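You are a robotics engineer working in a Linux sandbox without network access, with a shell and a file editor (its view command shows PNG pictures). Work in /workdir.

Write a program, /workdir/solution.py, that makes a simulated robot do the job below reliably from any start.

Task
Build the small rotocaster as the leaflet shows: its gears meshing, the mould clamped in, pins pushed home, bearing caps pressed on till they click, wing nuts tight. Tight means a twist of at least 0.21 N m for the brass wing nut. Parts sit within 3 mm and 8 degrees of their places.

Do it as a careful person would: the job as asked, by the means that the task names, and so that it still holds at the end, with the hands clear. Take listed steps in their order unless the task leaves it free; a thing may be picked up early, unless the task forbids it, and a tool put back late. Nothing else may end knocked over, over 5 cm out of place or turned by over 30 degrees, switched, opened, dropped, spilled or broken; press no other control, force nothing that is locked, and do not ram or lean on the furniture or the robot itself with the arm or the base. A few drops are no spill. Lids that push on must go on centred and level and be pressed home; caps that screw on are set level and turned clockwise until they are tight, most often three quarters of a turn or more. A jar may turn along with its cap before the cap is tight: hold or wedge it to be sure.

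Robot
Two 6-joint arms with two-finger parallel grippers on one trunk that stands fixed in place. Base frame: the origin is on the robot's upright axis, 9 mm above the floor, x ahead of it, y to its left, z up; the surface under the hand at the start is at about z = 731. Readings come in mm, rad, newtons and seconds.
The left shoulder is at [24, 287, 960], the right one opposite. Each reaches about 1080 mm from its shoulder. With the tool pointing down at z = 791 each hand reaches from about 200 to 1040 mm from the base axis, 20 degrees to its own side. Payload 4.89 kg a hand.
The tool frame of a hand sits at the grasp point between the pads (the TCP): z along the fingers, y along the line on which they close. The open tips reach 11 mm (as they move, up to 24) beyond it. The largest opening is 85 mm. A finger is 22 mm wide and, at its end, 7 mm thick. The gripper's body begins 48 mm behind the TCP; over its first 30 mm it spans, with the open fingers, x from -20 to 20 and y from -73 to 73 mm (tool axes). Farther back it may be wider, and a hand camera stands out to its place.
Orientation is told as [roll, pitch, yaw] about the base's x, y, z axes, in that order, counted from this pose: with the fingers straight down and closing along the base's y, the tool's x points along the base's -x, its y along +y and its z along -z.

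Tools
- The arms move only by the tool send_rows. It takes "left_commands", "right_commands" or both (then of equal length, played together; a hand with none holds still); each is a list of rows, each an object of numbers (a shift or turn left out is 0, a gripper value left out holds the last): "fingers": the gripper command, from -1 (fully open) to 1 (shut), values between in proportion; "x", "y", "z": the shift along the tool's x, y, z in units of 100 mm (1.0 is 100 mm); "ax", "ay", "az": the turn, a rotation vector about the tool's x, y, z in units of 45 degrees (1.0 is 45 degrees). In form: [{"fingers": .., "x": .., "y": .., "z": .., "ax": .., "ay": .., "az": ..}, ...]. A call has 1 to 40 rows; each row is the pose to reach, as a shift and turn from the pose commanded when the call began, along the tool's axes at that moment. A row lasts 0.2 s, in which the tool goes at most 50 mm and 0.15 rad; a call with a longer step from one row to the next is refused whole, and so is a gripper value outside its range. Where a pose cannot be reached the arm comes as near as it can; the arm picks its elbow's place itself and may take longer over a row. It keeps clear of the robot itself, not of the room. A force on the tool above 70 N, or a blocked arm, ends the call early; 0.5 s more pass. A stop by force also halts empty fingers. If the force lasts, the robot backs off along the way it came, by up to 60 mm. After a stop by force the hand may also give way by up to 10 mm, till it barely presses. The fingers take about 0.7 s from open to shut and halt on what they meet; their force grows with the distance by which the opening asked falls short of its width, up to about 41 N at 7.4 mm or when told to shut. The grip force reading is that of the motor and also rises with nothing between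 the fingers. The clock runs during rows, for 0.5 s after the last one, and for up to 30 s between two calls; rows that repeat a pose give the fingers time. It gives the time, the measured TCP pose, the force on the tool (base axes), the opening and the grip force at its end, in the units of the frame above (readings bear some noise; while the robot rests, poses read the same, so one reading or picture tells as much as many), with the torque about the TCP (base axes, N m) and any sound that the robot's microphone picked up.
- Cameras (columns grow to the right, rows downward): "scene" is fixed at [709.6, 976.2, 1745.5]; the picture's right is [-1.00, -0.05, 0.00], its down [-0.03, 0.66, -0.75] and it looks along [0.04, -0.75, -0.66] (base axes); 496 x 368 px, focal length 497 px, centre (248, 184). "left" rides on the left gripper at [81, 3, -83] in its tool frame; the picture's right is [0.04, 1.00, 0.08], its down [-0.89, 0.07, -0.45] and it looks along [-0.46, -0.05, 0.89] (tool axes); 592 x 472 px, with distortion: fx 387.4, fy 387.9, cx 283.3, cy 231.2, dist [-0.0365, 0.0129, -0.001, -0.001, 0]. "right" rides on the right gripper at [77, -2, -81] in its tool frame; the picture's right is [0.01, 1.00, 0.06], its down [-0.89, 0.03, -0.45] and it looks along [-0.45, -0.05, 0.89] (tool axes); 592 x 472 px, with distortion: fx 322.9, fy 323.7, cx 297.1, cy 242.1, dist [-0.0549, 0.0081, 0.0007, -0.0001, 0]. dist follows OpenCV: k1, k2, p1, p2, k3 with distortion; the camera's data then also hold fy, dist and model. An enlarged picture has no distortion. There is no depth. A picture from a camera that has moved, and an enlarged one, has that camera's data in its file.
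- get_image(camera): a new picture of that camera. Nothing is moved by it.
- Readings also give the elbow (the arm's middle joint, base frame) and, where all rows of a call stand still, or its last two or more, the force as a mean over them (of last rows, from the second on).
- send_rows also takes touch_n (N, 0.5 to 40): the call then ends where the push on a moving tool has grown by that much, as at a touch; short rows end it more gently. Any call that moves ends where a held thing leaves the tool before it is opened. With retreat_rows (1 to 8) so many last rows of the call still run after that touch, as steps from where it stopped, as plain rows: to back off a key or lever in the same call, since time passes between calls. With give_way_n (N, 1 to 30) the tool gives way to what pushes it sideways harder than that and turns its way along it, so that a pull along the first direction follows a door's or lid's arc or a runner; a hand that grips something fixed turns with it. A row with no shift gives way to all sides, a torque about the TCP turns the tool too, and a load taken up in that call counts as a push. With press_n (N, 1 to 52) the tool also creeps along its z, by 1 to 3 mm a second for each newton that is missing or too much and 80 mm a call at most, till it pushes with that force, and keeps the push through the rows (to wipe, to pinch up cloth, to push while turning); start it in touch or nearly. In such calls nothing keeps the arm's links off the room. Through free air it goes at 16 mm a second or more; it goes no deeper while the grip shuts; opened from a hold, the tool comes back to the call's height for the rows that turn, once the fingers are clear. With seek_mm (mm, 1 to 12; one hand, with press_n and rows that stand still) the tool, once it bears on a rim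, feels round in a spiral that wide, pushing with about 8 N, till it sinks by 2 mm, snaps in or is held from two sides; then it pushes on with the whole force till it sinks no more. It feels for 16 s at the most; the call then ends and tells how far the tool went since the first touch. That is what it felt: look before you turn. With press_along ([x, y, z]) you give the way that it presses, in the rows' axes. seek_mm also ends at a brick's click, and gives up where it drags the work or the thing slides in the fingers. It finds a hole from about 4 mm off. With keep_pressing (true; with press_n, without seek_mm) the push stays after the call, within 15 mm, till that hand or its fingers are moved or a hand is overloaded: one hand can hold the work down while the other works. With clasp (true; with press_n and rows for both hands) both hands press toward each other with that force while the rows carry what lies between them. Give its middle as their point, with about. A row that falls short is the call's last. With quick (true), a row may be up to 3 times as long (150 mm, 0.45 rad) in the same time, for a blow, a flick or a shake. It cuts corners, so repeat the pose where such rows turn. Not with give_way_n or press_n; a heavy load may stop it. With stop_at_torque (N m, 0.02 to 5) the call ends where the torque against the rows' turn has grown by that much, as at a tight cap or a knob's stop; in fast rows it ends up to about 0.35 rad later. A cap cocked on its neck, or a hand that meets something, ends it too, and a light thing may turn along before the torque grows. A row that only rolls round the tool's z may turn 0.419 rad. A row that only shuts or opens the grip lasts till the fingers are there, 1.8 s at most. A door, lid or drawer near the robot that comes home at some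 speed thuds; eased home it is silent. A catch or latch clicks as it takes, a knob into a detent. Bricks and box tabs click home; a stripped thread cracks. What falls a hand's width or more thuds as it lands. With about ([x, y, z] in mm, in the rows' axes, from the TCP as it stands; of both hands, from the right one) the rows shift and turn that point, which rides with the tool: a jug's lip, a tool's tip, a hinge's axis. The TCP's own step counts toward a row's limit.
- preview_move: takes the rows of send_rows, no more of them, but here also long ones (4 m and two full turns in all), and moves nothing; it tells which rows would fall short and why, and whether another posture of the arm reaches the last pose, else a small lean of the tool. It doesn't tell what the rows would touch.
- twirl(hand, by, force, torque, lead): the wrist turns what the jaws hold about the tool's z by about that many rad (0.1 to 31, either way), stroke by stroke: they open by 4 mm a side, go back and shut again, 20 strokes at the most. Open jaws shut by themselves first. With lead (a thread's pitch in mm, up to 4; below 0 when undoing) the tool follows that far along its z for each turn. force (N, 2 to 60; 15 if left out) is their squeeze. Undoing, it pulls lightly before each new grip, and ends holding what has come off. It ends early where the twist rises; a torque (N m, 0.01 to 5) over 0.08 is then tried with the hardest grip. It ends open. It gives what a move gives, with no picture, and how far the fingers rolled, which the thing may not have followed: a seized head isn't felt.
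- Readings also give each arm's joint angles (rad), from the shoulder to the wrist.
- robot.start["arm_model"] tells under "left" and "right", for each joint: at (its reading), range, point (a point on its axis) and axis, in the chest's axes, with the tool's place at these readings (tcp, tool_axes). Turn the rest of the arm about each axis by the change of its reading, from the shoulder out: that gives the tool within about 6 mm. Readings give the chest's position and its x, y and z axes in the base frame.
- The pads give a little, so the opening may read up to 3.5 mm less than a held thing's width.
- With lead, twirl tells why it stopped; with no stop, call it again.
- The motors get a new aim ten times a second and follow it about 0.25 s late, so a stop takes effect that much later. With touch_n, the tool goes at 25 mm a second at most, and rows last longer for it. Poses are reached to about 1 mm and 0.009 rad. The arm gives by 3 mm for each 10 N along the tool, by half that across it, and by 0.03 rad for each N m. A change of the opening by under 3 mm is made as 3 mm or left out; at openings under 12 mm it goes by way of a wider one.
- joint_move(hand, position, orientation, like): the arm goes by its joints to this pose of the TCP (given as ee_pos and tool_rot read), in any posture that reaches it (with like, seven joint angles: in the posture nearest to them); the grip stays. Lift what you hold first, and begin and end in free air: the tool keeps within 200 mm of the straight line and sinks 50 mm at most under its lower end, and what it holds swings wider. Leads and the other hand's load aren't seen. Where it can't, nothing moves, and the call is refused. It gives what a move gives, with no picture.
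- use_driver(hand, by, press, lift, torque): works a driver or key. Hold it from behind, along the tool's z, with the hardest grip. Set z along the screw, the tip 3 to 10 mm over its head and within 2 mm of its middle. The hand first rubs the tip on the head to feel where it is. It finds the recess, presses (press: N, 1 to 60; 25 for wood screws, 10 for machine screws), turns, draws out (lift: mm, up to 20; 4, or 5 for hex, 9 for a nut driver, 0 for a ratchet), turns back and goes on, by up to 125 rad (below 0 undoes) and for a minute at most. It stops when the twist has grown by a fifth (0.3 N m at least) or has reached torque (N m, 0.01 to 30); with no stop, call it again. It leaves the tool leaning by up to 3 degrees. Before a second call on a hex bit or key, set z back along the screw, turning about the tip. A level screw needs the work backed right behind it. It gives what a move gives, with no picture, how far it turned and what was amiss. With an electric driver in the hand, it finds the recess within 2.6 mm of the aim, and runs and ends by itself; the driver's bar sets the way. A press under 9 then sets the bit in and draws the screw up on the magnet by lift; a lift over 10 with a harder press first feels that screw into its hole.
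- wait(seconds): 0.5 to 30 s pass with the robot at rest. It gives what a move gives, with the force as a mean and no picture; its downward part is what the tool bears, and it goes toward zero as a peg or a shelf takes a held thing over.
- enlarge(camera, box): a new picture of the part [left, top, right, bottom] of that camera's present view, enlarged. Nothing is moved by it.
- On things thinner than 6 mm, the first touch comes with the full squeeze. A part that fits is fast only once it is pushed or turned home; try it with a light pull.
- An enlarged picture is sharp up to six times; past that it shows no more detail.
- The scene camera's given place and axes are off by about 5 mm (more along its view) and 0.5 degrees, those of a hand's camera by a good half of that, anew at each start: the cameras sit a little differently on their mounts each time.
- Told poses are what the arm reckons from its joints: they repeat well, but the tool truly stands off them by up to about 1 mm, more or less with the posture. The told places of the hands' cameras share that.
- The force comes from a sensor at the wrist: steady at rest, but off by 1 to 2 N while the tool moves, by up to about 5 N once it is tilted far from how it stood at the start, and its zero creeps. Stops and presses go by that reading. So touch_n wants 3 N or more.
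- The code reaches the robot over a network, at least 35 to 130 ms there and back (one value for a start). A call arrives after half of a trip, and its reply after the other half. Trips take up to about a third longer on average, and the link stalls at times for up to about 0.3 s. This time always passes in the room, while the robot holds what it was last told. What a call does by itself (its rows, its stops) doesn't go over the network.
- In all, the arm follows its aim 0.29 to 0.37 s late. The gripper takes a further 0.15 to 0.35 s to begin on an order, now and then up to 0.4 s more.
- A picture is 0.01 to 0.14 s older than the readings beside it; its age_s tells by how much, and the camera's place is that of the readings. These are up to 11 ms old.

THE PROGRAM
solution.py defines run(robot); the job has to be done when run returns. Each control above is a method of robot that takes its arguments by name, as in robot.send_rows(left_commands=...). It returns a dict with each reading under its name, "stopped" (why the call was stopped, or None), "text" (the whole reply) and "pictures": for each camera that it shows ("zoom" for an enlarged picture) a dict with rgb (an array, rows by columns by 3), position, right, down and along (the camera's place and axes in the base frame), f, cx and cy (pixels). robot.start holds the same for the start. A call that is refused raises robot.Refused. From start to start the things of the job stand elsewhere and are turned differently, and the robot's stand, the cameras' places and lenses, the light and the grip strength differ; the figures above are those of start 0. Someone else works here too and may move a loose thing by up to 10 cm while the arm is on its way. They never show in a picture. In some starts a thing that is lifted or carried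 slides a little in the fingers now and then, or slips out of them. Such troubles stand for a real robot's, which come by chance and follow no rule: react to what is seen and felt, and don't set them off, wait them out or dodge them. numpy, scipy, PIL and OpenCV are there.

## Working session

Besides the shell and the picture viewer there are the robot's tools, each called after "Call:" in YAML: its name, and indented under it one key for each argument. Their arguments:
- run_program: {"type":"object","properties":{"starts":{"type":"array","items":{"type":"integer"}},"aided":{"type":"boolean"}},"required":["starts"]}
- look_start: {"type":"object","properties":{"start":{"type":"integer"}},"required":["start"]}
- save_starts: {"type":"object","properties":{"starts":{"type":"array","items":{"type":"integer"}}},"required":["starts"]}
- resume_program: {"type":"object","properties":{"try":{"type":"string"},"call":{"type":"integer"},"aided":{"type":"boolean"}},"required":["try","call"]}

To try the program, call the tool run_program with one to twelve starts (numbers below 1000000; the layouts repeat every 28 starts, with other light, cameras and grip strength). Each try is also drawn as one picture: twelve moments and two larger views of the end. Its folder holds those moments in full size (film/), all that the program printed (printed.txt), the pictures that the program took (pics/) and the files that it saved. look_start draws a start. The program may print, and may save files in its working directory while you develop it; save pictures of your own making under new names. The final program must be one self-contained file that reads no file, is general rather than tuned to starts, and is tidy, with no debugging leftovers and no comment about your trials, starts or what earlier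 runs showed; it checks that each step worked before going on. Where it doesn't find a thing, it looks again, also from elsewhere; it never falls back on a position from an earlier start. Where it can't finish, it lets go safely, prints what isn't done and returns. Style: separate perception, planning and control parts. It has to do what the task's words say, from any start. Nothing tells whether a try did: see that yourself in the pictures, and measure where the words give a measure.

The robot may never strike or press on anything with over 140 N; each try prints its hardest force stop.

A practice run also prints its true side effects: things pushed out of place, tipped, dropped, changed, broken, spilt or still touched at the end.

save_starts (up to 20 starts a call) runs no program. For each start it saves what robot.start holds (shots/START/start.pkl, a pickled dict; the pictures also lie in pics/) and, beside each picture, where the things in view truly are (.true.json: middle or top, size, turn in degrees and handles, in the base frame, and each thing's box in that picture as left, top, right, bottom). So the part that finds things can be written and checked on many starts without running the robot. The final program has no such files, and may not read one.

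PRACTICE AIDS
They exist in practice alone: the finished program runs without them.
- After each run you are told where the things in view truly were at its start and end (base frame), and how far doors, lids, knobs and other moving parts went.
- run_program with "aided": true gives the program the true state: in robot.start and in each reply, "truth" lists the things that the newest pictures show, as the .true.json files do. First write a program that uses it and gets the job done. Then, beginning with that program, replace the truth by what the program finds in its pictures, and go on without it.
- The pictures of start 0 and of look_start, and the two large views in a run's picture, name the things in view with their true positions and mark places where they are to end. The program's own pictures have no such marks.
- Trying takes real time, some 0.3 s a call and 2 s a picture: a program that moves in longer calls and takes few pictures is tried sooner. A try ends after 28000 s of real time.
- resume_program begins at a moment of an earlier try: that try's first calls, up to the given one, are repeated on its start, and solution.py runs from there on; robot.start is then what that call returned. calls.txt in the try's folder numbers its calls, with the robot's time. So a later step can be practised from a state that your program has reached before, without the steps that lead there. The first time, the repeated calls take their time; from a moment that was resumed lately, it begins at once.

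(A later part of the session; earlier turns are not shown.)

```bash
cd /workdir; ls; ls runs | tail -20; wc -l src/*.py; cat dev/t3.py
```

```text
dev
pics
runs
shots
solution.py
src
start0
tmp
031_start107
033_start108
033_start109
033_start110
033_start111
033_start112
033_start113
033_start131
033_start133
034_start111
035_start111
036_start114
036_start115
036_start116
036_start117
036_start118
036_start119
036_start120
036_start121
036_start122
    19 src/00_head.py
   301 src/10_geometry.py
   252 src/20_kit.py
    93 src/30_body.py
   234 src/40_views.py
   331 src/45_search.py
   144 src/46_strays.py
   229 src/48_world.py
   161 src/50_planning.py
   417 src/55_grasps.py
   134 src/57_steps.py
   209 src/60_control.py
   111 src/65_looking.py
   341 src/70_skills.py
   120 src/80_job.py
  3096 total
from rv import *
run,n=sys.argv[1],int(sys.argv[2])
j=ck(run,n);w=j.world
seat=[s for s in SEATS if s not in w.built][0]
for k in range(6):
    t0=time.time();t=next_transfer(w,j.arms,seat)
    if not t: print('none',time.time()-t0);break
    print(t.part.name,t.arm.hand,t.is_pressed,t.seat and t.seat.name,t.pick.tool[:3,3],t.pick.tool[:3,2],t.put.frame[:3,3],t.put.frame[2,:3],round(time.time()-t0))
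    t.part.pose=t.put.frame
    if t.seat: break
```

```bash
cd /workdir; cat src/55_grasps.py
```

```text
# ======================================================================================================================
# Planning: grasps, and places to set parts down
# ======================================================================================================================

APPROACH, LIFT = 55.0, 30.0
TIP_ROOM = 1.3
BRACING_WIDTH = 32


@dataclass
class Grasps:
    """Ways to hold a part: the tool's poses in its frame, the widths held and how poor each is.

    With a skew, the hand comes turned about the upright. The closing fingers turn a narrow part into line, and hold a
    wide one between their edges.
    """
    frames: np.ndarray
    widths: np.ndarray
    costs: np.ndarray
    points: np.ndarray
    skews: np.ndarray

    def __getitem__(self, index):
        return Grasps(self.frames[index], self.widths[index], self.costs[index], self.points[index], self.skews[index])

    @property
    def skewed_widths(self):
        return self.widths / np.cos(self.skews) + 22 * np.abs(np.tan(self.skews))

    def tools(self, frame, skewed=False):
        tools = frame @ self.frames
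        if skewed:
            pivots, spins = apply(frame, self.points), turns(self.skews[..., None] * Z)
            tools[..., :3, 3] -= pivots
            tools[..., :3, :] = spins @ tools[..., :3, :]
            tools[..., :3, 3] += pivots
        return tools

    def lowest(self, frame):
        """The height of the gripper's lowest point for each grasp on a part at the frame."""
        tools = self.tools(frame)
        heights = tools[:, 2, 3].copy()
        for width in np.unique(self.widths):
            corners = gripper_boxes(round(width)).corners.reshape(-1, 3)
            heights[self.widths == width] += (tools[self.widths == width, 2, :3] @ corners.T).min(1)
        return heights


@lru_cache(maxsize=None)
def all_grasps(name, scale, skews, offsets):
    pinches = {}
    for pinch, same in itertools.product(KIT[name].pinches, Part(name, scale, np.eye(4)).same_poses(np.eye(4))):
        point, axis = apply(same, np.multiply(pinch.point, scale)), same[:3, :3] @ pinch.axis
        pinches[tuple(np.r_[point, np.abs(axis)].round(1))] = replace(pinch, point=point, axis=axis)
    rows = []
    for pinch, side, angle in itertools.product(pinches.values(), SIDES, range(0, 360, 10)):
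        closing = side * pinch.axis
        pointing = turn(angle * DEG * closing) @ frame_along(closing)[:, 0]
        axes = np.stack([cross(closing, pointing), closing, pointing], 1)
        depths, width = [depth for depth in (11, 8, 6, 4, 2, 0, -2.5) if depth >= pinch.depth], pinch.width * scale
        for depth, skew, offset in itertools.product(depths, skews, offsets):
            rows.append((pose(pinch.point + axes @ (offset, 0, depth - tip_reach(width)), axes), width,
                         pinch.cost + (11 - depth + abs(offset)) / 6 + (9 + width / 6) * abs(skew),
                         pinch.point, skew))
    return Grasps(*map(np.array, zip(*rows)))


def grasps_of(part, skews=(0.0,), offsets=(0,)):
    return all_grasps(part.name, round(part.scale, 4), skews, offsets)


@dataclass
class Station:
    """A grasp at work in one place: the part's pose, the tool's, the opening for coming and going, and its cost."""
    frame: np.ndarray
    tool: np.ndarray
    opening: float
    cost: float


@dataclass
class Transfer:
    """How an arm takes a part and where it puts it: into a seat, or else aside. It may be pressed on, not gripped."""
    arm: object
    part: Part
    grasp: Grasps
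    pick: Station
    put: Station
    seat: Seat = None
    is_pressed: bool = False

    @property
    def cost(self):
        return self.grasp.costs + self.pick.cost + self.put.cost


@dataclass
class Place:
    """A pose at which an arm is to take or leave a part, which leaves or comes by the lead.

    The hand needs so much room there, may lean and roll so far, and hold widths in a range. A lasting place must
    still be within reach once the whole machine stands. A part that is drawn there passes other poses first.
    """
    world: World
    arm: object
    part: Part
    frame: np.ndarray
    lead: np.ndarray
    is_pick: bool = False
    is_lasting: bool = False
    room: float = 2.5
    lean: float = 1.61
    roll: float = np.pi
    widths: tuple = (0, WIDEST)
    passes: tuple = ()

    @cached_property
    def obstacles(self):
        to_come = [working_room(self.world.base.at(self.world.site), with_hands=False)] * self.is_lasting
        return Boxes.join([self.world.obstacles([self.part], with_table=False), *to_come])

    def costs(self, grasps):
        """What each grasp costs here, by the arm's reach and the table alone."""
        model, tools = self.arm.model, grasps.tools(self.frame, self.is_pick)
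        led = tools.copy()
        led[:, :3, 3] += self.lead
        tips = inverse(self.world.table.edge) @ backed_off(tools, -tip_reach(10))
        off_table = self.world.works_at_edge & (tips[:, 0, 3] < -10) & (tips[:, 0, 2] > 0.9)
        sound = ((off_table | (grasps.lowest(self.frame) > self.world.floor + TIP_ROOM)) & (model.slack(led) > 0)
                 & (model.slack(backed_off(tools, APPROACH)) > 0) & (-tools[:, 2, 2] > np.cos(self.lean) - 1e-3)
                 & (model.roll(tools) < self.roll) & (grasps.widths == np.clip(grasps.widths, *self.widths)))
        return np.where(sound, strain(model, tools) + self.arm.dislike(tools), np.inf)

    def station(self, grasp, cost):
        """The grasp at work here, or None where there is no room for it."""
        tool, own = grasp.tools(self.frame, self.is_pick), self.part.at(self.frame).boxes
        if gripper_boxes(round(grasp.widths + 3)).moved(grasp.frames).gap(self.part.shape.boxes, 2) < 0.5:
            return None
        if gripper_boxes(round(grasp.widths)).moved(tool).gap(self.obstacles, 2) < 0.3:
            return None
        is_skewed = self.is_pick and grasp.skews != 0
        if is_skewed and self.part.at(tool @ inverse(grasp.frames)).boxes.gap(self.obstacles, 6) < 5:
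            return None
        if any(self.arm.body(frame @ grasp.frames, grasp.widths).gap(self.obstacles, 12) < 10 for frame in self.passes):
            return None
        for spare in (18, 11, 6, 4):
            opening = spare + (grasp.skewed_widths if is_skewed else grasp.widths)
            if opening > WIDEST or gripper_boxes(round(opening)).moved(tool).gap(own, 3) < 1.5:
                continue
            if all(self.arm.body(at, opening).gap(self.obstacles, 5) > self.room for at in (
                    tool, backed_off(tool, APPROACH / 2), backed_off(tool, APPROACH), shifted(tool, self.lead))):
                return Station(self.frame, tool, opening, cost)
        return None

    def best(self, grasps, most):
        """The cheapest grasps that have room here, one for each way of pointing, with their stations."""
        costs, chosen = self.costs(grasps), {}
        for k in np.argsort(costs + grasps.costs)[:min(np.isfinite(costs).sum(), 1500)]:
            key = tuple(np.r_[grasps.frames[k, :3, 1:3].ravel(), grasps.skews[k]].round(2))
            if len(chosen) < most and key not in chosen and (station := self.station(grasps[k], costs[k])):
                chosen[key] = k, station
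        return grasps[[k for k, _ in chosen.values()]], [station for _, station in chosen.values()]


def pick_place(world, arm, part, is_lasting=False):
    return Place(world, arm, part, part.pose, LIFT * Z, is_pick=True, is_lasting=is_lasting)


def standing_grasps(part, skews=(0.0,)):
    """The grasps with which the part can stand upright on the table."""
    grasps = grasps_of(part, skews)
    return grasps[grasps.lowest(laid_down(part, np.eye(3), np.zeros(3)).pose) > TIP_ROOM]


def stays_in_reach(world, arms, part):
    """Whether the part can still be taken once the whole machine stands."""
    return any(pick_place(world, arm, part, is_lasting=True).best(grasps_of(part), 1)[1] for arm in arms)


def seat_places(world, arm, part, seat):
    host = world.host(seat)
    if seat.backing and seat.direction(host)[1] * arm.model.side > 0:
        return []
    lead = -seat.direction(host) * (seat.depth + 20)
    limits = {"lean": 0.05, "roll": -1.8, "widths": (10, 20)} if seat.name == "wing nut" else {"lean": 1.0}
    return [Place(world, arm, part, frame, lead, room=1.2, **limits) for frame in seat.poses(part, host)]


def cheapest_transfer(pairs, grasps, seat=None, limit=7.5, tries=700):
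    """The cheapest transfer among pairs of places to pick from and to put at, or None."""
    part = pairs[0][0].part
    costs = np.array([(pick.costs(grasps), put.costs(grasps)) for pick, put in pairs])
    totals = costs.sum(1) + grasps.costs
    for index in np.argsort(totals, axis=None)[:min((totals < limit).sum(), tries)]:
        pair, k = np.unravel_index(index, totals.shape)
        pick = pairs[pair][0].station(grasps[k], costs[pair, 0, k])
        put = pick and pairs[pair][1].station(grasps[k], costs[pair, 1, k])
        if put:
            return Transfer(pairs[pair][0].arm, part, grasps[k], pick, put, seat)
    return None


def transfer_to_seat(world, arms, part, seat):
    pairs = [(pick_place(world, arm, part), put) for arm in arms for put in seat_places(world, arm, part, seat)]
    return cheapest_transfer(pairs, grasps_of(part), seat)


def poses_on_the_way(start, goal):
    shares = np.linspace(0, 1, int(norm(difference(goal, start) * np.repeat([1, 100], 3)) / 25) + 1)
    return [between(start, goal, share) for share in shares[1:]]


def level_transfer(world, arms, part, frame, grasps=None, room=2.5):
    """A transfer in which the part isn't lifted. It is held where it has furthest to go, as the rest may lag behind."""
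    pairs = [(Place(world, arm, part, part.pose, Z, room=room),
              Place(world, arm, part, frame, Z, room=room, passes=poses_on_the_way(part.pose, frame))) for arm in arms]
    grasps = grasps or grasps_of(part)
    ways = norm(apply(frame, grasps.points) - apply(part.pose, grasps.points))
    return cheapest_transfer(pairs, replace(grasps, costs=grasps.costs + (ways.max() - ways) / 40))


def pressed_transfer(world, arms, part, frame, width):
    """A transfer in which the finger tips, so far apart, press on a part near its middle and draw it along."""
    middle, rows = np.r_[part.centre[:2], part.boxes.reach(Z) + 3], []
    size = part.shape.high - part.shape.low
    along = part.pose[:3, size.argmax()] * (1, 1, 0) * size.max()
    for share, pitch, yaw in itertools.product((0, 0.2, -0.2), (0, 0.4, -0.4, 0.8, -0.8), range(0, 360, 20)):
        tool = tool_down(middle + share * along, 0, pitch, yaw * DEG)
        tool = tool @ pose((11 * np.sign(tool[2, 0].round(3)), 0, -tip_reach(width)))
        rows.append((inverse(part.pose) @ tool, width, 5 * abs(share), part.shape.centre, 0.0))
    transfer = level_transfer(world, arms, part, frame, Grasps(*map(np.array, zip(*rows))))
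    return transfer and replace(transfer, pick=replace(transfer.pick, opening=width), is_pressed=True)


def raking_transfer(world, arms, part):
    """A transfer that draws a low part out from where the fingers can't get round it, or None."""
    obstacles, goals = world.obstacles([part], with_table=False), []
    for distance, angle in itertools.product((40, 80), range(0, 360, 20)):
        frames = [shifted(part.pose, step * turn(angle * DEG * Z)[0]) for step in np.linspace(0, distance, 9)]
        gaps = [part.at(frame).boxes.gap(obstacles, 30) for frame in frames]
        if min(gaps) > min(gaps[0], 0) - 1.5 and world.table.room_at(part.at(frames[-1]).corners) > 20:
            goals.append((frames[-1][0, 3] / 20 - gaps[-1], frames[-1]))
    goals = sorted(goals, key=lambda goal: goal[0])[:10] if part.boxes.reach(Z) < world.floor + 60 else []
    return next(filter(None, (pressed_transfer(world, arms, part, frame, 2) for _, frame in goals)), None)


def has_room(world, arm, tool):
    """Whether the arm can take a pose without touching anything but its load."""
    return arm.model.slack(tool) > 0 and arm.body(tool).gap(world.obstacles([arm.held]), 2) > -0.5


def way_from_under(world, arm):
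    """The shortest shift along the table after which the held part can be lifted without catching on anything."""
    obstacles = world.obstacles([arm.held], with_table=False)
    load = Boxes.join([arm.held.boxes, gripper_boxes(round(arm.width)).moved(arm.tool)])
    enough = min(load.gap(obstacles, 1), -1) - 1

    def room(way):
        steps = np.r_[np.linspace(0, way, 8), np.linspace(way, way + LIFT * Z, 8)]
        return min(enough, *(load.moved(pose(step)).gap(obstacles, 1) for step in steps))

    ways = [0 * X] + [distance * turn(angle * DEG * Z)[0] for distance in (15, 35, 60) for angle in range(0, 360, 20)]
    return ways[0] if room(ways[0]) == enough else max(ways, key=room)


def touching_station(world, arm, points, outward, attitudes, busy):
    """The best station at which the arm's finger tips come from a side to one of some points, or None.

    The arm keeps out of the room in which the other one is busy.
    """
    obstacles, stations = Boxes.join([world.obstacles([arm.other.held]), *busy]), []
    for point, attitude in itertools.product(points, attitudes):
        corners = gripper_boxes(BRACING_WIDTH).corners.reshape(-1, 3) @ attitude.T
        tool = pose(point - corners[corners @ outward < (corners @ outward).min() + 0.1].mean(0), attitude)
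        if all(arm.model.slack(at) > 0 and arm.body(at, BRACING_WIDTH).gap(obstacles, 5) > 2.5
               for at in (shifted(tool, back * outward) for back in (4.5, 15, LIFT))):
            stations.append(Station(world.base.pose, tool, BRACING_WIDTH, strain(arm.model, tool)))
    return min(stations, key=lambda station: station.cost, default=None)


def bracing(world, transfer):
    """The station at which the other arm's finger tips stand right behind the seat's backing, or None."""
    arm, way, attitudes = transfer.arm, transfer.seat.direction(world.host(transfer.seat)), []
    for lean, skew, side in itertools.product(range(20, 61, 10), (0, 10, -10, 20, -20), SIDES):
        across = turn(skew * DEG * way) @ unit(cross(Z, way))
        pointing = turn(lean * DEG * across) @ cross(across, way)
        attitudes.append(np.stack([side * cross(across, pointing), side * across, pointing], 1))
    backing = apply(world.base.pose, np.multiply(transfer.seat.backing, world.scale))
    return touching_station(world, arm.other, [backing], way, attitudes, [arm.body(transfer.put.tool)])


def holding_down(world, transfer):
    """The station at which the other arm's finger tips bear on a corner of the base while a nut is turned, or None."""
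    arm = transfer.arm
    bodies = [arm.body(transfer.pick.tool @ pose(rotation=turn(angle * DEG * Z))) for angle in range(0, 360, 20)]
    corners = apply(world.base.pose, world.scale * np.array([(-140 * arm.model.side, 78 * s, 20) for s in SIDES]))
    attitudes = [tool_down(0 * X, 0, pitch * DEG, yaw * DEG)[:3, :3]
                 for pitch in (20, 35, 50, -20, -35, -50) for yaw in range(0, 360, 20)]
    return touching_station(world, arm.other, corners, Z, attitudes, [body.grown(25) for body in bodies])


def free_spots(world, part, toward, attitude=np.eye(3), is_lasting=True):
    """Yields lists of poses at which the part can stand apart from all else, those near a point first.

    Tight spots come last. One that needn't last may lie in the room for the work, for a small part on the base.
    """
    others = Boxes.join([world.obstacles([part], with_table=False), *world.lane])
    kept_free = Boxes.join([swept_room(world.base, world.site), working_room(world.base.at(world.site))])
    places = np.array([(x, y, world.floor) for x in range(560, 1070, 25) for y in range(-900, 901, 25)])
    crowded = world.table.covered(world.besides(part), 30)
    places = places[~crowded[tuple(world.table.grid.index(places).T)] & (world.table.room_at(places[:, None]) > 40)]
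    places = [(place, others) for place in sorted(places, key=lambda place: norm(place[:2] - toward[:2]))]
    if not is_lasting and part.shape.radius < 40:
        places.insert(0, (apply(world.base.pose, 20 * world.scale * Z), world.obstacles([part, world.base], False)))
    margins = np.array([25 if attitude[2, 2] > 0.95 else 80, 28 if part.shape.radius < 110 else 15])
    for (rim, apart), (position, others) in itertools.product((margins, margins / 2), places):
        spots = [laid_down(part, turn(yaw * DEG * Z) @ attitude, position) for yaw in range(0, 360, 30)]
        spots = [spot.pose for spot in spots if world.table.room_at(spot.corners) > rim
                 and (not is_lasting or spot.boxes.gap(kept_free) > 12) and spot.boxes.gap(others) > apart]
        if spots:
            yield spots


def resting_attitude(part, grip, width):
    """The attitude nearest to upright in which a part can be let down on the table with a grip."""
    for tilt, same in itertools.product(np.linspace(0, np.pi, 37), part.same_poses(np.eye(4))):
        closing, pointing = (same @ grip)[:3, 1:3].T
        attitude = turn(tilt * unit(cross(pointing, -Z) + 1e-3 * closing)) @ same[:3, :3]
        tool = laid_down(part, attitude, np.zeros(3)).pose @ grip
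        if tool[2, 2] < -0.4 and gripper_boxes(round(width)).moved(tool).reach(-Z) < 7:
            break
    return attitude


def disorder(part, attitude):
    """How far from upright a part is in an attitude, and above all once it has fallen from there onto a face."""
    ups = np.array([frame[2, :3] for frame in part.same_poses(pose(rotation=attitude))])
    up = ups[ups[:, 2].argmax()]
    fallen = unit((unit(up / (part.shape.high - part.shape.low))) ** 5)
    return np.arccos(np.clip([up[2], fallen[2]], -1, 1)) @ (0.3, 0.7)


def resting_station(world, arm, part, grip, width):
    """A station at which the arm can let the part down as nearly upright as the grip allows, or None."""
    obstacles, opening = world.obstacles([part], with_table=False), min(WIDEST, width + 12)
    attitude, toward = resting_attitude(part, grip, width), np.r_[720, part.centre[1]]
    for spots in itertools.islice(free_spots(world, part, toward, attitude), 150):
        frame = min(spots, key=lambda spot: strain(arm.model, spot @ grip))
        tool = frame @ grip
        tool = shifted(tool, max(0, world.floor + TIP_ROOM + arm.body(tool, opening).reach(-Z),
                                 world.floor + TIP_ROOM + arm.body(tool, width).reach(-Z)) * Z)
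        if all(arm.model.slack(at) > 10 and arm.body(at, opening).gap(obstacles, 6) > 5
               for at in (tool, shifted(tool, LIFT * Z), backed_off(tool, APPROACH))):
            return Station(frame, tool, opening, 0)
    return None


def transfer_over(world, arms, part):
    """A transfer that turns a fallen part as far toward upright as one grip can, and leaves the rest to its weight."""
    options = []
    for arm in arms:
        grasps, stations = pick_place(world, arm, part).best(grasps_of(part, offsets=(0, 8, -8)), 40)
        for k, station in enumerate(stations):
            tilt = disorder(part, resting_attitude(part, grasps.frames[k], grasps.widths[k]))
            options.append((station.cost + grasps.costs[k] + 8 * tilt, arm, grasps[k], station))
    for _, arm, grasp, station in sorted(options, key=lambda option: option[0])[:5]:
        if put := resting_station(world, arm, part, grasp.frames, grasp.widths):
            return Transfer(arm, part, grasp, station, put)
    return None


def transfer_aside(world, arms, part, seat=None):
    """A transfer to a free spot on the table: one from which the part can go to the seat, or else a handy one."""
    def choices(places, grasps, most):
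        return [entry for place in places if (entry := (place.arm, *place.best(grasps, most)))[2]]

    def cheapest(entries, spot):
        options = []
        for arm, grasps, stations in entries:
            place = Place(world, arm, part, spot, LIFT * Z, is_lasting=not seat, room=4)
            options += [(cost + grasps.costs[k] + stations[k].cost, place, grasps[k], stations[k], cost)
                        for k, cost in enumerate(place.costs(grasps)) if cost < np.inf]
        for _, place, grasp, station, cost in sorted(options, key=lambda option: option[0])[:6]:
            if there := place.station(grasp, cost):
                return Transfer(place.arm, part, grasp, station, there)
        return None

    part.pose = max(part.same_poses(part.pose), key=lambda frame: frame[2, 2].round(1))
    plain, starts = standing_grasps(part), [pick_place(world, arm, part) for arm in arms]
    picks = choices(starts, plain, 60) or choices(starts, standing_grasps(part, (-0.25, 0.25, -0.5, 0.5)), 60)
    sequels = seat and choices([place for arm in arms for place in seat_places(world, arm, part, seat)], plain, 20)
    if not picks or seat and not sequels:
        return None
    best, least = None, np.inf
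    toward = np.r_[700, 0] if seat else np.r_[min(part.centre[0], 750), part.centre[1]]
    for count, spots in enumerate(free_spots(world, part, toward, is_lasting=not seat)):
        for spot in spots:
            first = cheapest(picks, spot)
            second = first and first.cost < least and (cheapest(sequels, spot) if seat else first.put)
            if second and first.cost + second.cost + count / 20 < least:
                best, least = first, first.cost + second.cost + count / 20
        if least < 4 + count / 3:
            break
    return best


def working_room(base, with_hands=True):
    """The room that the machine takes up, with that of the hands at work on its ends."""
    solids = [box(356, 206, (0, 250)), box(356, 256, (90, 250))]
    if with_hands:
        solids += [box(440, 90, (26, 70)), box(520, 60, (26, 70)), box(540, 110, (70, 110)), box(590, 190, (110, 250))]
    boxes = Boxes.of(solids)
    return replace(boxes, centres=boxes.centres * base.scale, halves=boxes.halves * base.scale).moved(base.pose)


def swept_room(base, site):
    return Boxes.join([working_room(base.at(between(base.pose, site, share)), False) for share in np.linspace(0, 1, 5)])
```

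```bash
cd /workdir; cat src/57_steps.py; cat dev/rv.py
```

```text
# ======================================================================================================================
# Planning: the order of the transfers, and the machine's site
# ======================================================================================================================

def parts_in(world, room):
    return sorted((part for part in world.loose() if part.boxes.gap(room, 2) < 0), key=lambda part: -part.shape.radius)


def parts_in_the_way(world):
    """The parts that the base would come too near to on its way to the site, and nearer than it is."""
    swept, taken = swept_room(world.base, world.site), working_room(world.base, with_hands=False)
    return [part for part in parts_in(world, swept) if part.boxes.gap(swept, 2) < part.boxes.gap(taken, 2) - 1.5]


def lanes_to_edge(world, board):
    """Yields ways to draw a flat board till its top juts over the table's edge: (cost, first stop, room, blockers).

    A level hand reaches the edge only between the shoulders. From elsewhere the board is then drawn along the edge.
    """
    edge, fixed = world.table.edge, world.obstacles(world.loose(), with_table=False)
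    (x, y, z), foot = apply(inverse(edge), board.centre), -board.pose[:3, 2] @ edge[:3, :3]
    spin = -np.arctan2(foot[1], foot[0]) * Z
    for aside, bend in itertools.product(range(-600, 601, 30), (0, 0.4, 1)):
        goal = nudged(board.pose, np.r_[edge[:3, :3] @ (18 - x, aside, 0), spin], board.centre)
        stop = nudged(board.pose, np.r_[aside * edge[:3, 1], bend * spin], board.centre) if bend * aside else goal
        frames = [*poses_on_the_way(board.pose, stop), *poses_on_the_way(stop, goal), goal]
        lane = [board.at(frame).boxes.grown(min(4 * count, 12)) for count, frame in enumerate(frames)]
        beyond = max(0, abs(goal[1, 3]) - 380)
        if (beyond <= 180 * (x > 60) and Boxes.join(lane).gap(fixed, 1) > (-2 if z < 20 else -14)
                and world.table.room_at(apply(edge, np.array([[120, y + aside, 0]]))) > 100):
            blockers = [part for part in parts_in(world, Boxes.join(lane)) if part is not board]
            cost = len(lane) / 8 + 2 * (beyond > 0) + sum(1 + (part.shape.radius / 70) ** 2 for part in blockers)
            yield cost, stop, lane, blockers


def transfers_to_edge(world, arms, board):
    """Yields transfers that get a board that lies flat on toward the table's edge, where its faces can be gripped."""
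    for _, stop, lane, blockers in sorted(lanes_to_edge(world, board), key=lambda entry: entry[0])[:8]:
        world.lane = lane
        transfer = (next(filter(None, (transfer_aside(world, arms, part) for part in blockers)), None) if blockers
                    else pressed_transfer(world, arms, board, stop, 75))
        world.lane = []
        yield transfer


def freeing_transfers(world, arms, parts, seat=None):
    """Yields transfers that take one of the parts to a free spot, or else one of their neighbours."""
    yield from (transfer_aside(world, arms, part, seat) for part in parts)
    yield from (transfer_over(world, arms, part) for part in parts if not part.is_upright)
    for board in (part for part in parts if part.name == "rest" and abs(part.pose[2, 0]) > 0.9):
        yield from transfers_to_edge(world, arms, board)
    for other in sorted(world.loose(), key=lambda other: other.shape.radius):
        if other not in parts and any(other.boxes.gap(part.boxes) < 15 for part in parts):
            yield transfer_aside(world, arms, other)
    yield from (transfer_over(world, arms, part) for part in parts if part.is_upright)
    yield from (raking_transfer(world, arms, part) for part in parts)


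def tidying_transfers(world, arms, seat):
    """Yields transfers for the parts that are in the way of the work, or would get out of reach."""
    stranded = (part for part in world.loose() if part.name != seat.name and not stays_in_reach(world, arms, part))
    for part in itertools.chain(parts_in(world, working_room(world.base)), stranded):
        if world.moved.count(part.name) < 3 * part.kind.count and not world.has_gone_in(part):
            yield transfer_aside(world, arms, part) or not part.is_upright and transfer_over(world, arms, part)


def transfers_for(world, arms, seat):
    """Yields transfers that get the work on toward filling a seat, the best first; None for each that is impossible."""
    way_to_site = 0 if world.built else norm(world.base.corners - world.base.at(world.site).corners).max()
    if way_to_site > 25:
        if blockers := parts_in_the_way(world):
            yield from freeing_transfers(world, arms, blockers)
        else:
            yield level_transfer(world, arms, world.base, world.site)
        if way_to_site > 70:
            return
    world.site = world.base.pose
    started = [part for part in world.loose(seat.name) if seat.guides(part, world.host(seat))]
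    parts = started or [part for part in world.loose(seat.name) if not world.has_gone_in(part)]
    direct = min(filter(None, (transfer_to_seat(world, arms, part, seat) for part in parts)),
                 key=lambda transfer: transfer.cost, default=None)
    yield from (transfer for transfer in tidying_transfers(world, arms, seat)
                if not (transfer and direct and transfer.part is direct.part))
    yield direct
    if not started:
        yield from freeing_transfers(world, arms, parts, seat)


def next_transfer(world, arms, seat):
    return next(filter(None, transfers_for(world, arms, seat)), None)


def rehearse(world, arms, site):
    """Goes through the job in the mind, with the base drawn to a site, and tells what it costs."""
    world, cost = copy.deepcopy(world), 0
    world.site = site
    for seat in SEATS:
        while seat not in world.built and world.loose(seat.name) and world.host(seat):
            transfer = next_transfer(world, arms, seat)
            if not transfer or len(world.moved) > 20 or transfer.seat and seat.backing and not bracing(world, transfer):
                return 1000 * (len(SEATS) - len(world.built))
            transfer.part.pose = transfer.put.frame
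            cost += transfer.cost ** 2 / 8
            if transfer.seat:
                world.built[seat] = transfer.part
            elif transfer.part is not world.base:
                world.moved.append(transfer.part.name)
                cost += 1 + (transfer.part.shape.radius / 60) ** 2
    return cost


def likely_sites(world, arms):
    """Poses for the base, the crank's end to the left, as (rough cost, unease of the arms there, pose)."""
    studs, ends = world.scale * np.array([[(0, 47, 230), (0, -47, 230)], [(185, -40, 185), (-200, 0, 150)]])
    for x, y, yaw in itertools.product(range(660, 881, 20), range(-250, 251, 25), range(70, 111, 5)):
        site = pose((x, y, world.floor), turn(yaw * DEG * Z))
        slack = min(*(max(arm.model.slack(tool_down(stud)) for arm in arms) for stud in apply(site, studs)),
                    *(arm.model.slack(tool_down(end)) + 15 for arm, end in zip(arms, apply(site, ends))))
        if slack > 25 and world.table.room_at(world.base.at(site).corners) > 20:
            unease = max(0, 90 - slack) / 25 + ((y + 40) / 120) ** 2 + ((yaw - 90) / 20) ** 2
            blockers = parts_in(world, Boxes.join([swept_room(world.base, site), working_room(world.base.at(site))]))
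            yield unease + sum(0.6 + (part.shape.radius / 70) ** 2 for part in blockers), unease, site


def choose_site(world, arms):
    """Rehearses the job for some unlike sites, and gives the one at which it goes best."""
    tried = []
    for _, unease, site in sorted(likely_sites(world, arms), key=lambda entry: entry[0]):
        if all(norm(world.base.at(site).corners - world.base.at(other).corners).max() > 50 for _, other in tried):
            tried.append((2 * unease + rehearse(world, arms, site), site))
            trace("site", site[:2, 3], np.arctan2(site[1, 0], site[0, 0]) / DEG, unease, tried[-1][0])
        if len(tried) > 12 or sum(cost < 1000 for cost, _ in tried) > 2:
            break
    return min(tried, key=lambda entry: entry[0], default=(0, world.base.pose))[1]
import lib
from sv import *
from pc import pics
def ck(run,n): 
    F=sorted(glob.glob(f'/workdir/runs/{run}/ck*.pkl'));j=pickle.load(open([f for f in F if int(f[-8:-4])<=n][-1],"rb"))[0];return upgrade(j)
def views_of(run,calls,job):
    V=[];P=pics(run)
    for n in calls:
        f=P[n];j=json.load(open(f[:-3]+'json'));j['rgb']=cv2.imread(f)[...,::-1].copy()
        arm=max(job.arms,key=lambda a:a.model.side*j['position'][1]) if 'camera' not in j else [a for a in job.arms if a.hand in str(j['camera'])][0];tool=camera_frame(j)@inverse(arm.mount)
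        V.append(View(j,arm.camera,arm.body(tool,60)))
    return V
def show(V,parts,k=.5): cv2.imwrite('/workdir/tmp/a.png',np.hstack([cv2.resize(overlay(v,parts),(int(640*k),int(510*k)),interpolation=cv2.INTER_AREA) for v in V]))
def survey_of(run):
    job=pickle.load(open(sorted(glob.glob(f'/workdir/runs/{run}/ck*.pkl'))[1],'rb'))[0];calls=sorted(pics(run))[:22];V=[];W=[]
    for a in job.arms: a.camera=Camera()
    for k,n in enumerate(calls):
        f=pics(run)[n];j=json.load(open(f[:-3]+'json'));j['rgb']=cv2.imread(f)[...,::-1].copy();V.append((j,job.arms[k%2]))
    for k in range(0,22,2):
        B=Boxes.join([a.body(camera_frame(j)@inverse(a.mount),85) for j,a in V[k:k+2]])
        W+=[View(j,a.camera,B) for j,a in V[k:k+2]]
    return job,W
def runs(*pre): return [os.path.basename(r) for p in pre for r in sorted(glob.glob(f'/workdir/runs/{p}*'))]
def plan_view(w,extra=(),k=.6):
    g=w.table.grid;im=cv2.cvtColor(cv2.resize(np.uint8(80*(w.table.room>0)+40*(w.table.room>25)),None,fx=g.cell*k,fy=g.cell*k,interpolation=0),cv2.COLOR_GRAY2BGR)
    def draw(B,c):
        for C in B.corners: cv2.polylines(im,[cv2.convexHull(np.int32(((C[:,:2]-g.low)*k)[:,::-1].copy()))],True,c,1)
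    for p in w.parts: draw(p.boxes,(0,255,255))
    for B in extra: draw(B,(255,0,255))
    return im[::-1,::-1]
class _R: pass
def job_of(run):
    """the job after the survey of a run of the final file (needs save_starts)"""
    f=f'/workdir/tmp/job_{run}.pkl'
    if os.path.exists(f): return pickle.load(open(f,'rb'))
    r=_R();r.start=pickle.load(open(f'/workdir/shots/{run.split("start")[1]}/start.pkl','rb'));job=Job(r);job.rig.robot=None;P=pics(run);V=[];W=[]
    for k,n in enumerate(sorted(P)[:22]):
        j=json.load(open(P[n][:-3]+'json'));j['rgb']=cv2.imread(P[n])[...,::-1].copy();V.append((j,job.arms[k%2]))
    for k in range(0,22,2):
        B=Boxes.join([a.body(camera_frame(j)@inverse(a.mount),85) for j,a in V[k:k+2]]);W+=[View(j,a.camera,B) for j,a in V[k:k+2]]
    job.world=World([a.camera for a in job.arms],W);pickle.dump(job,open(f,'wb'));return job
```

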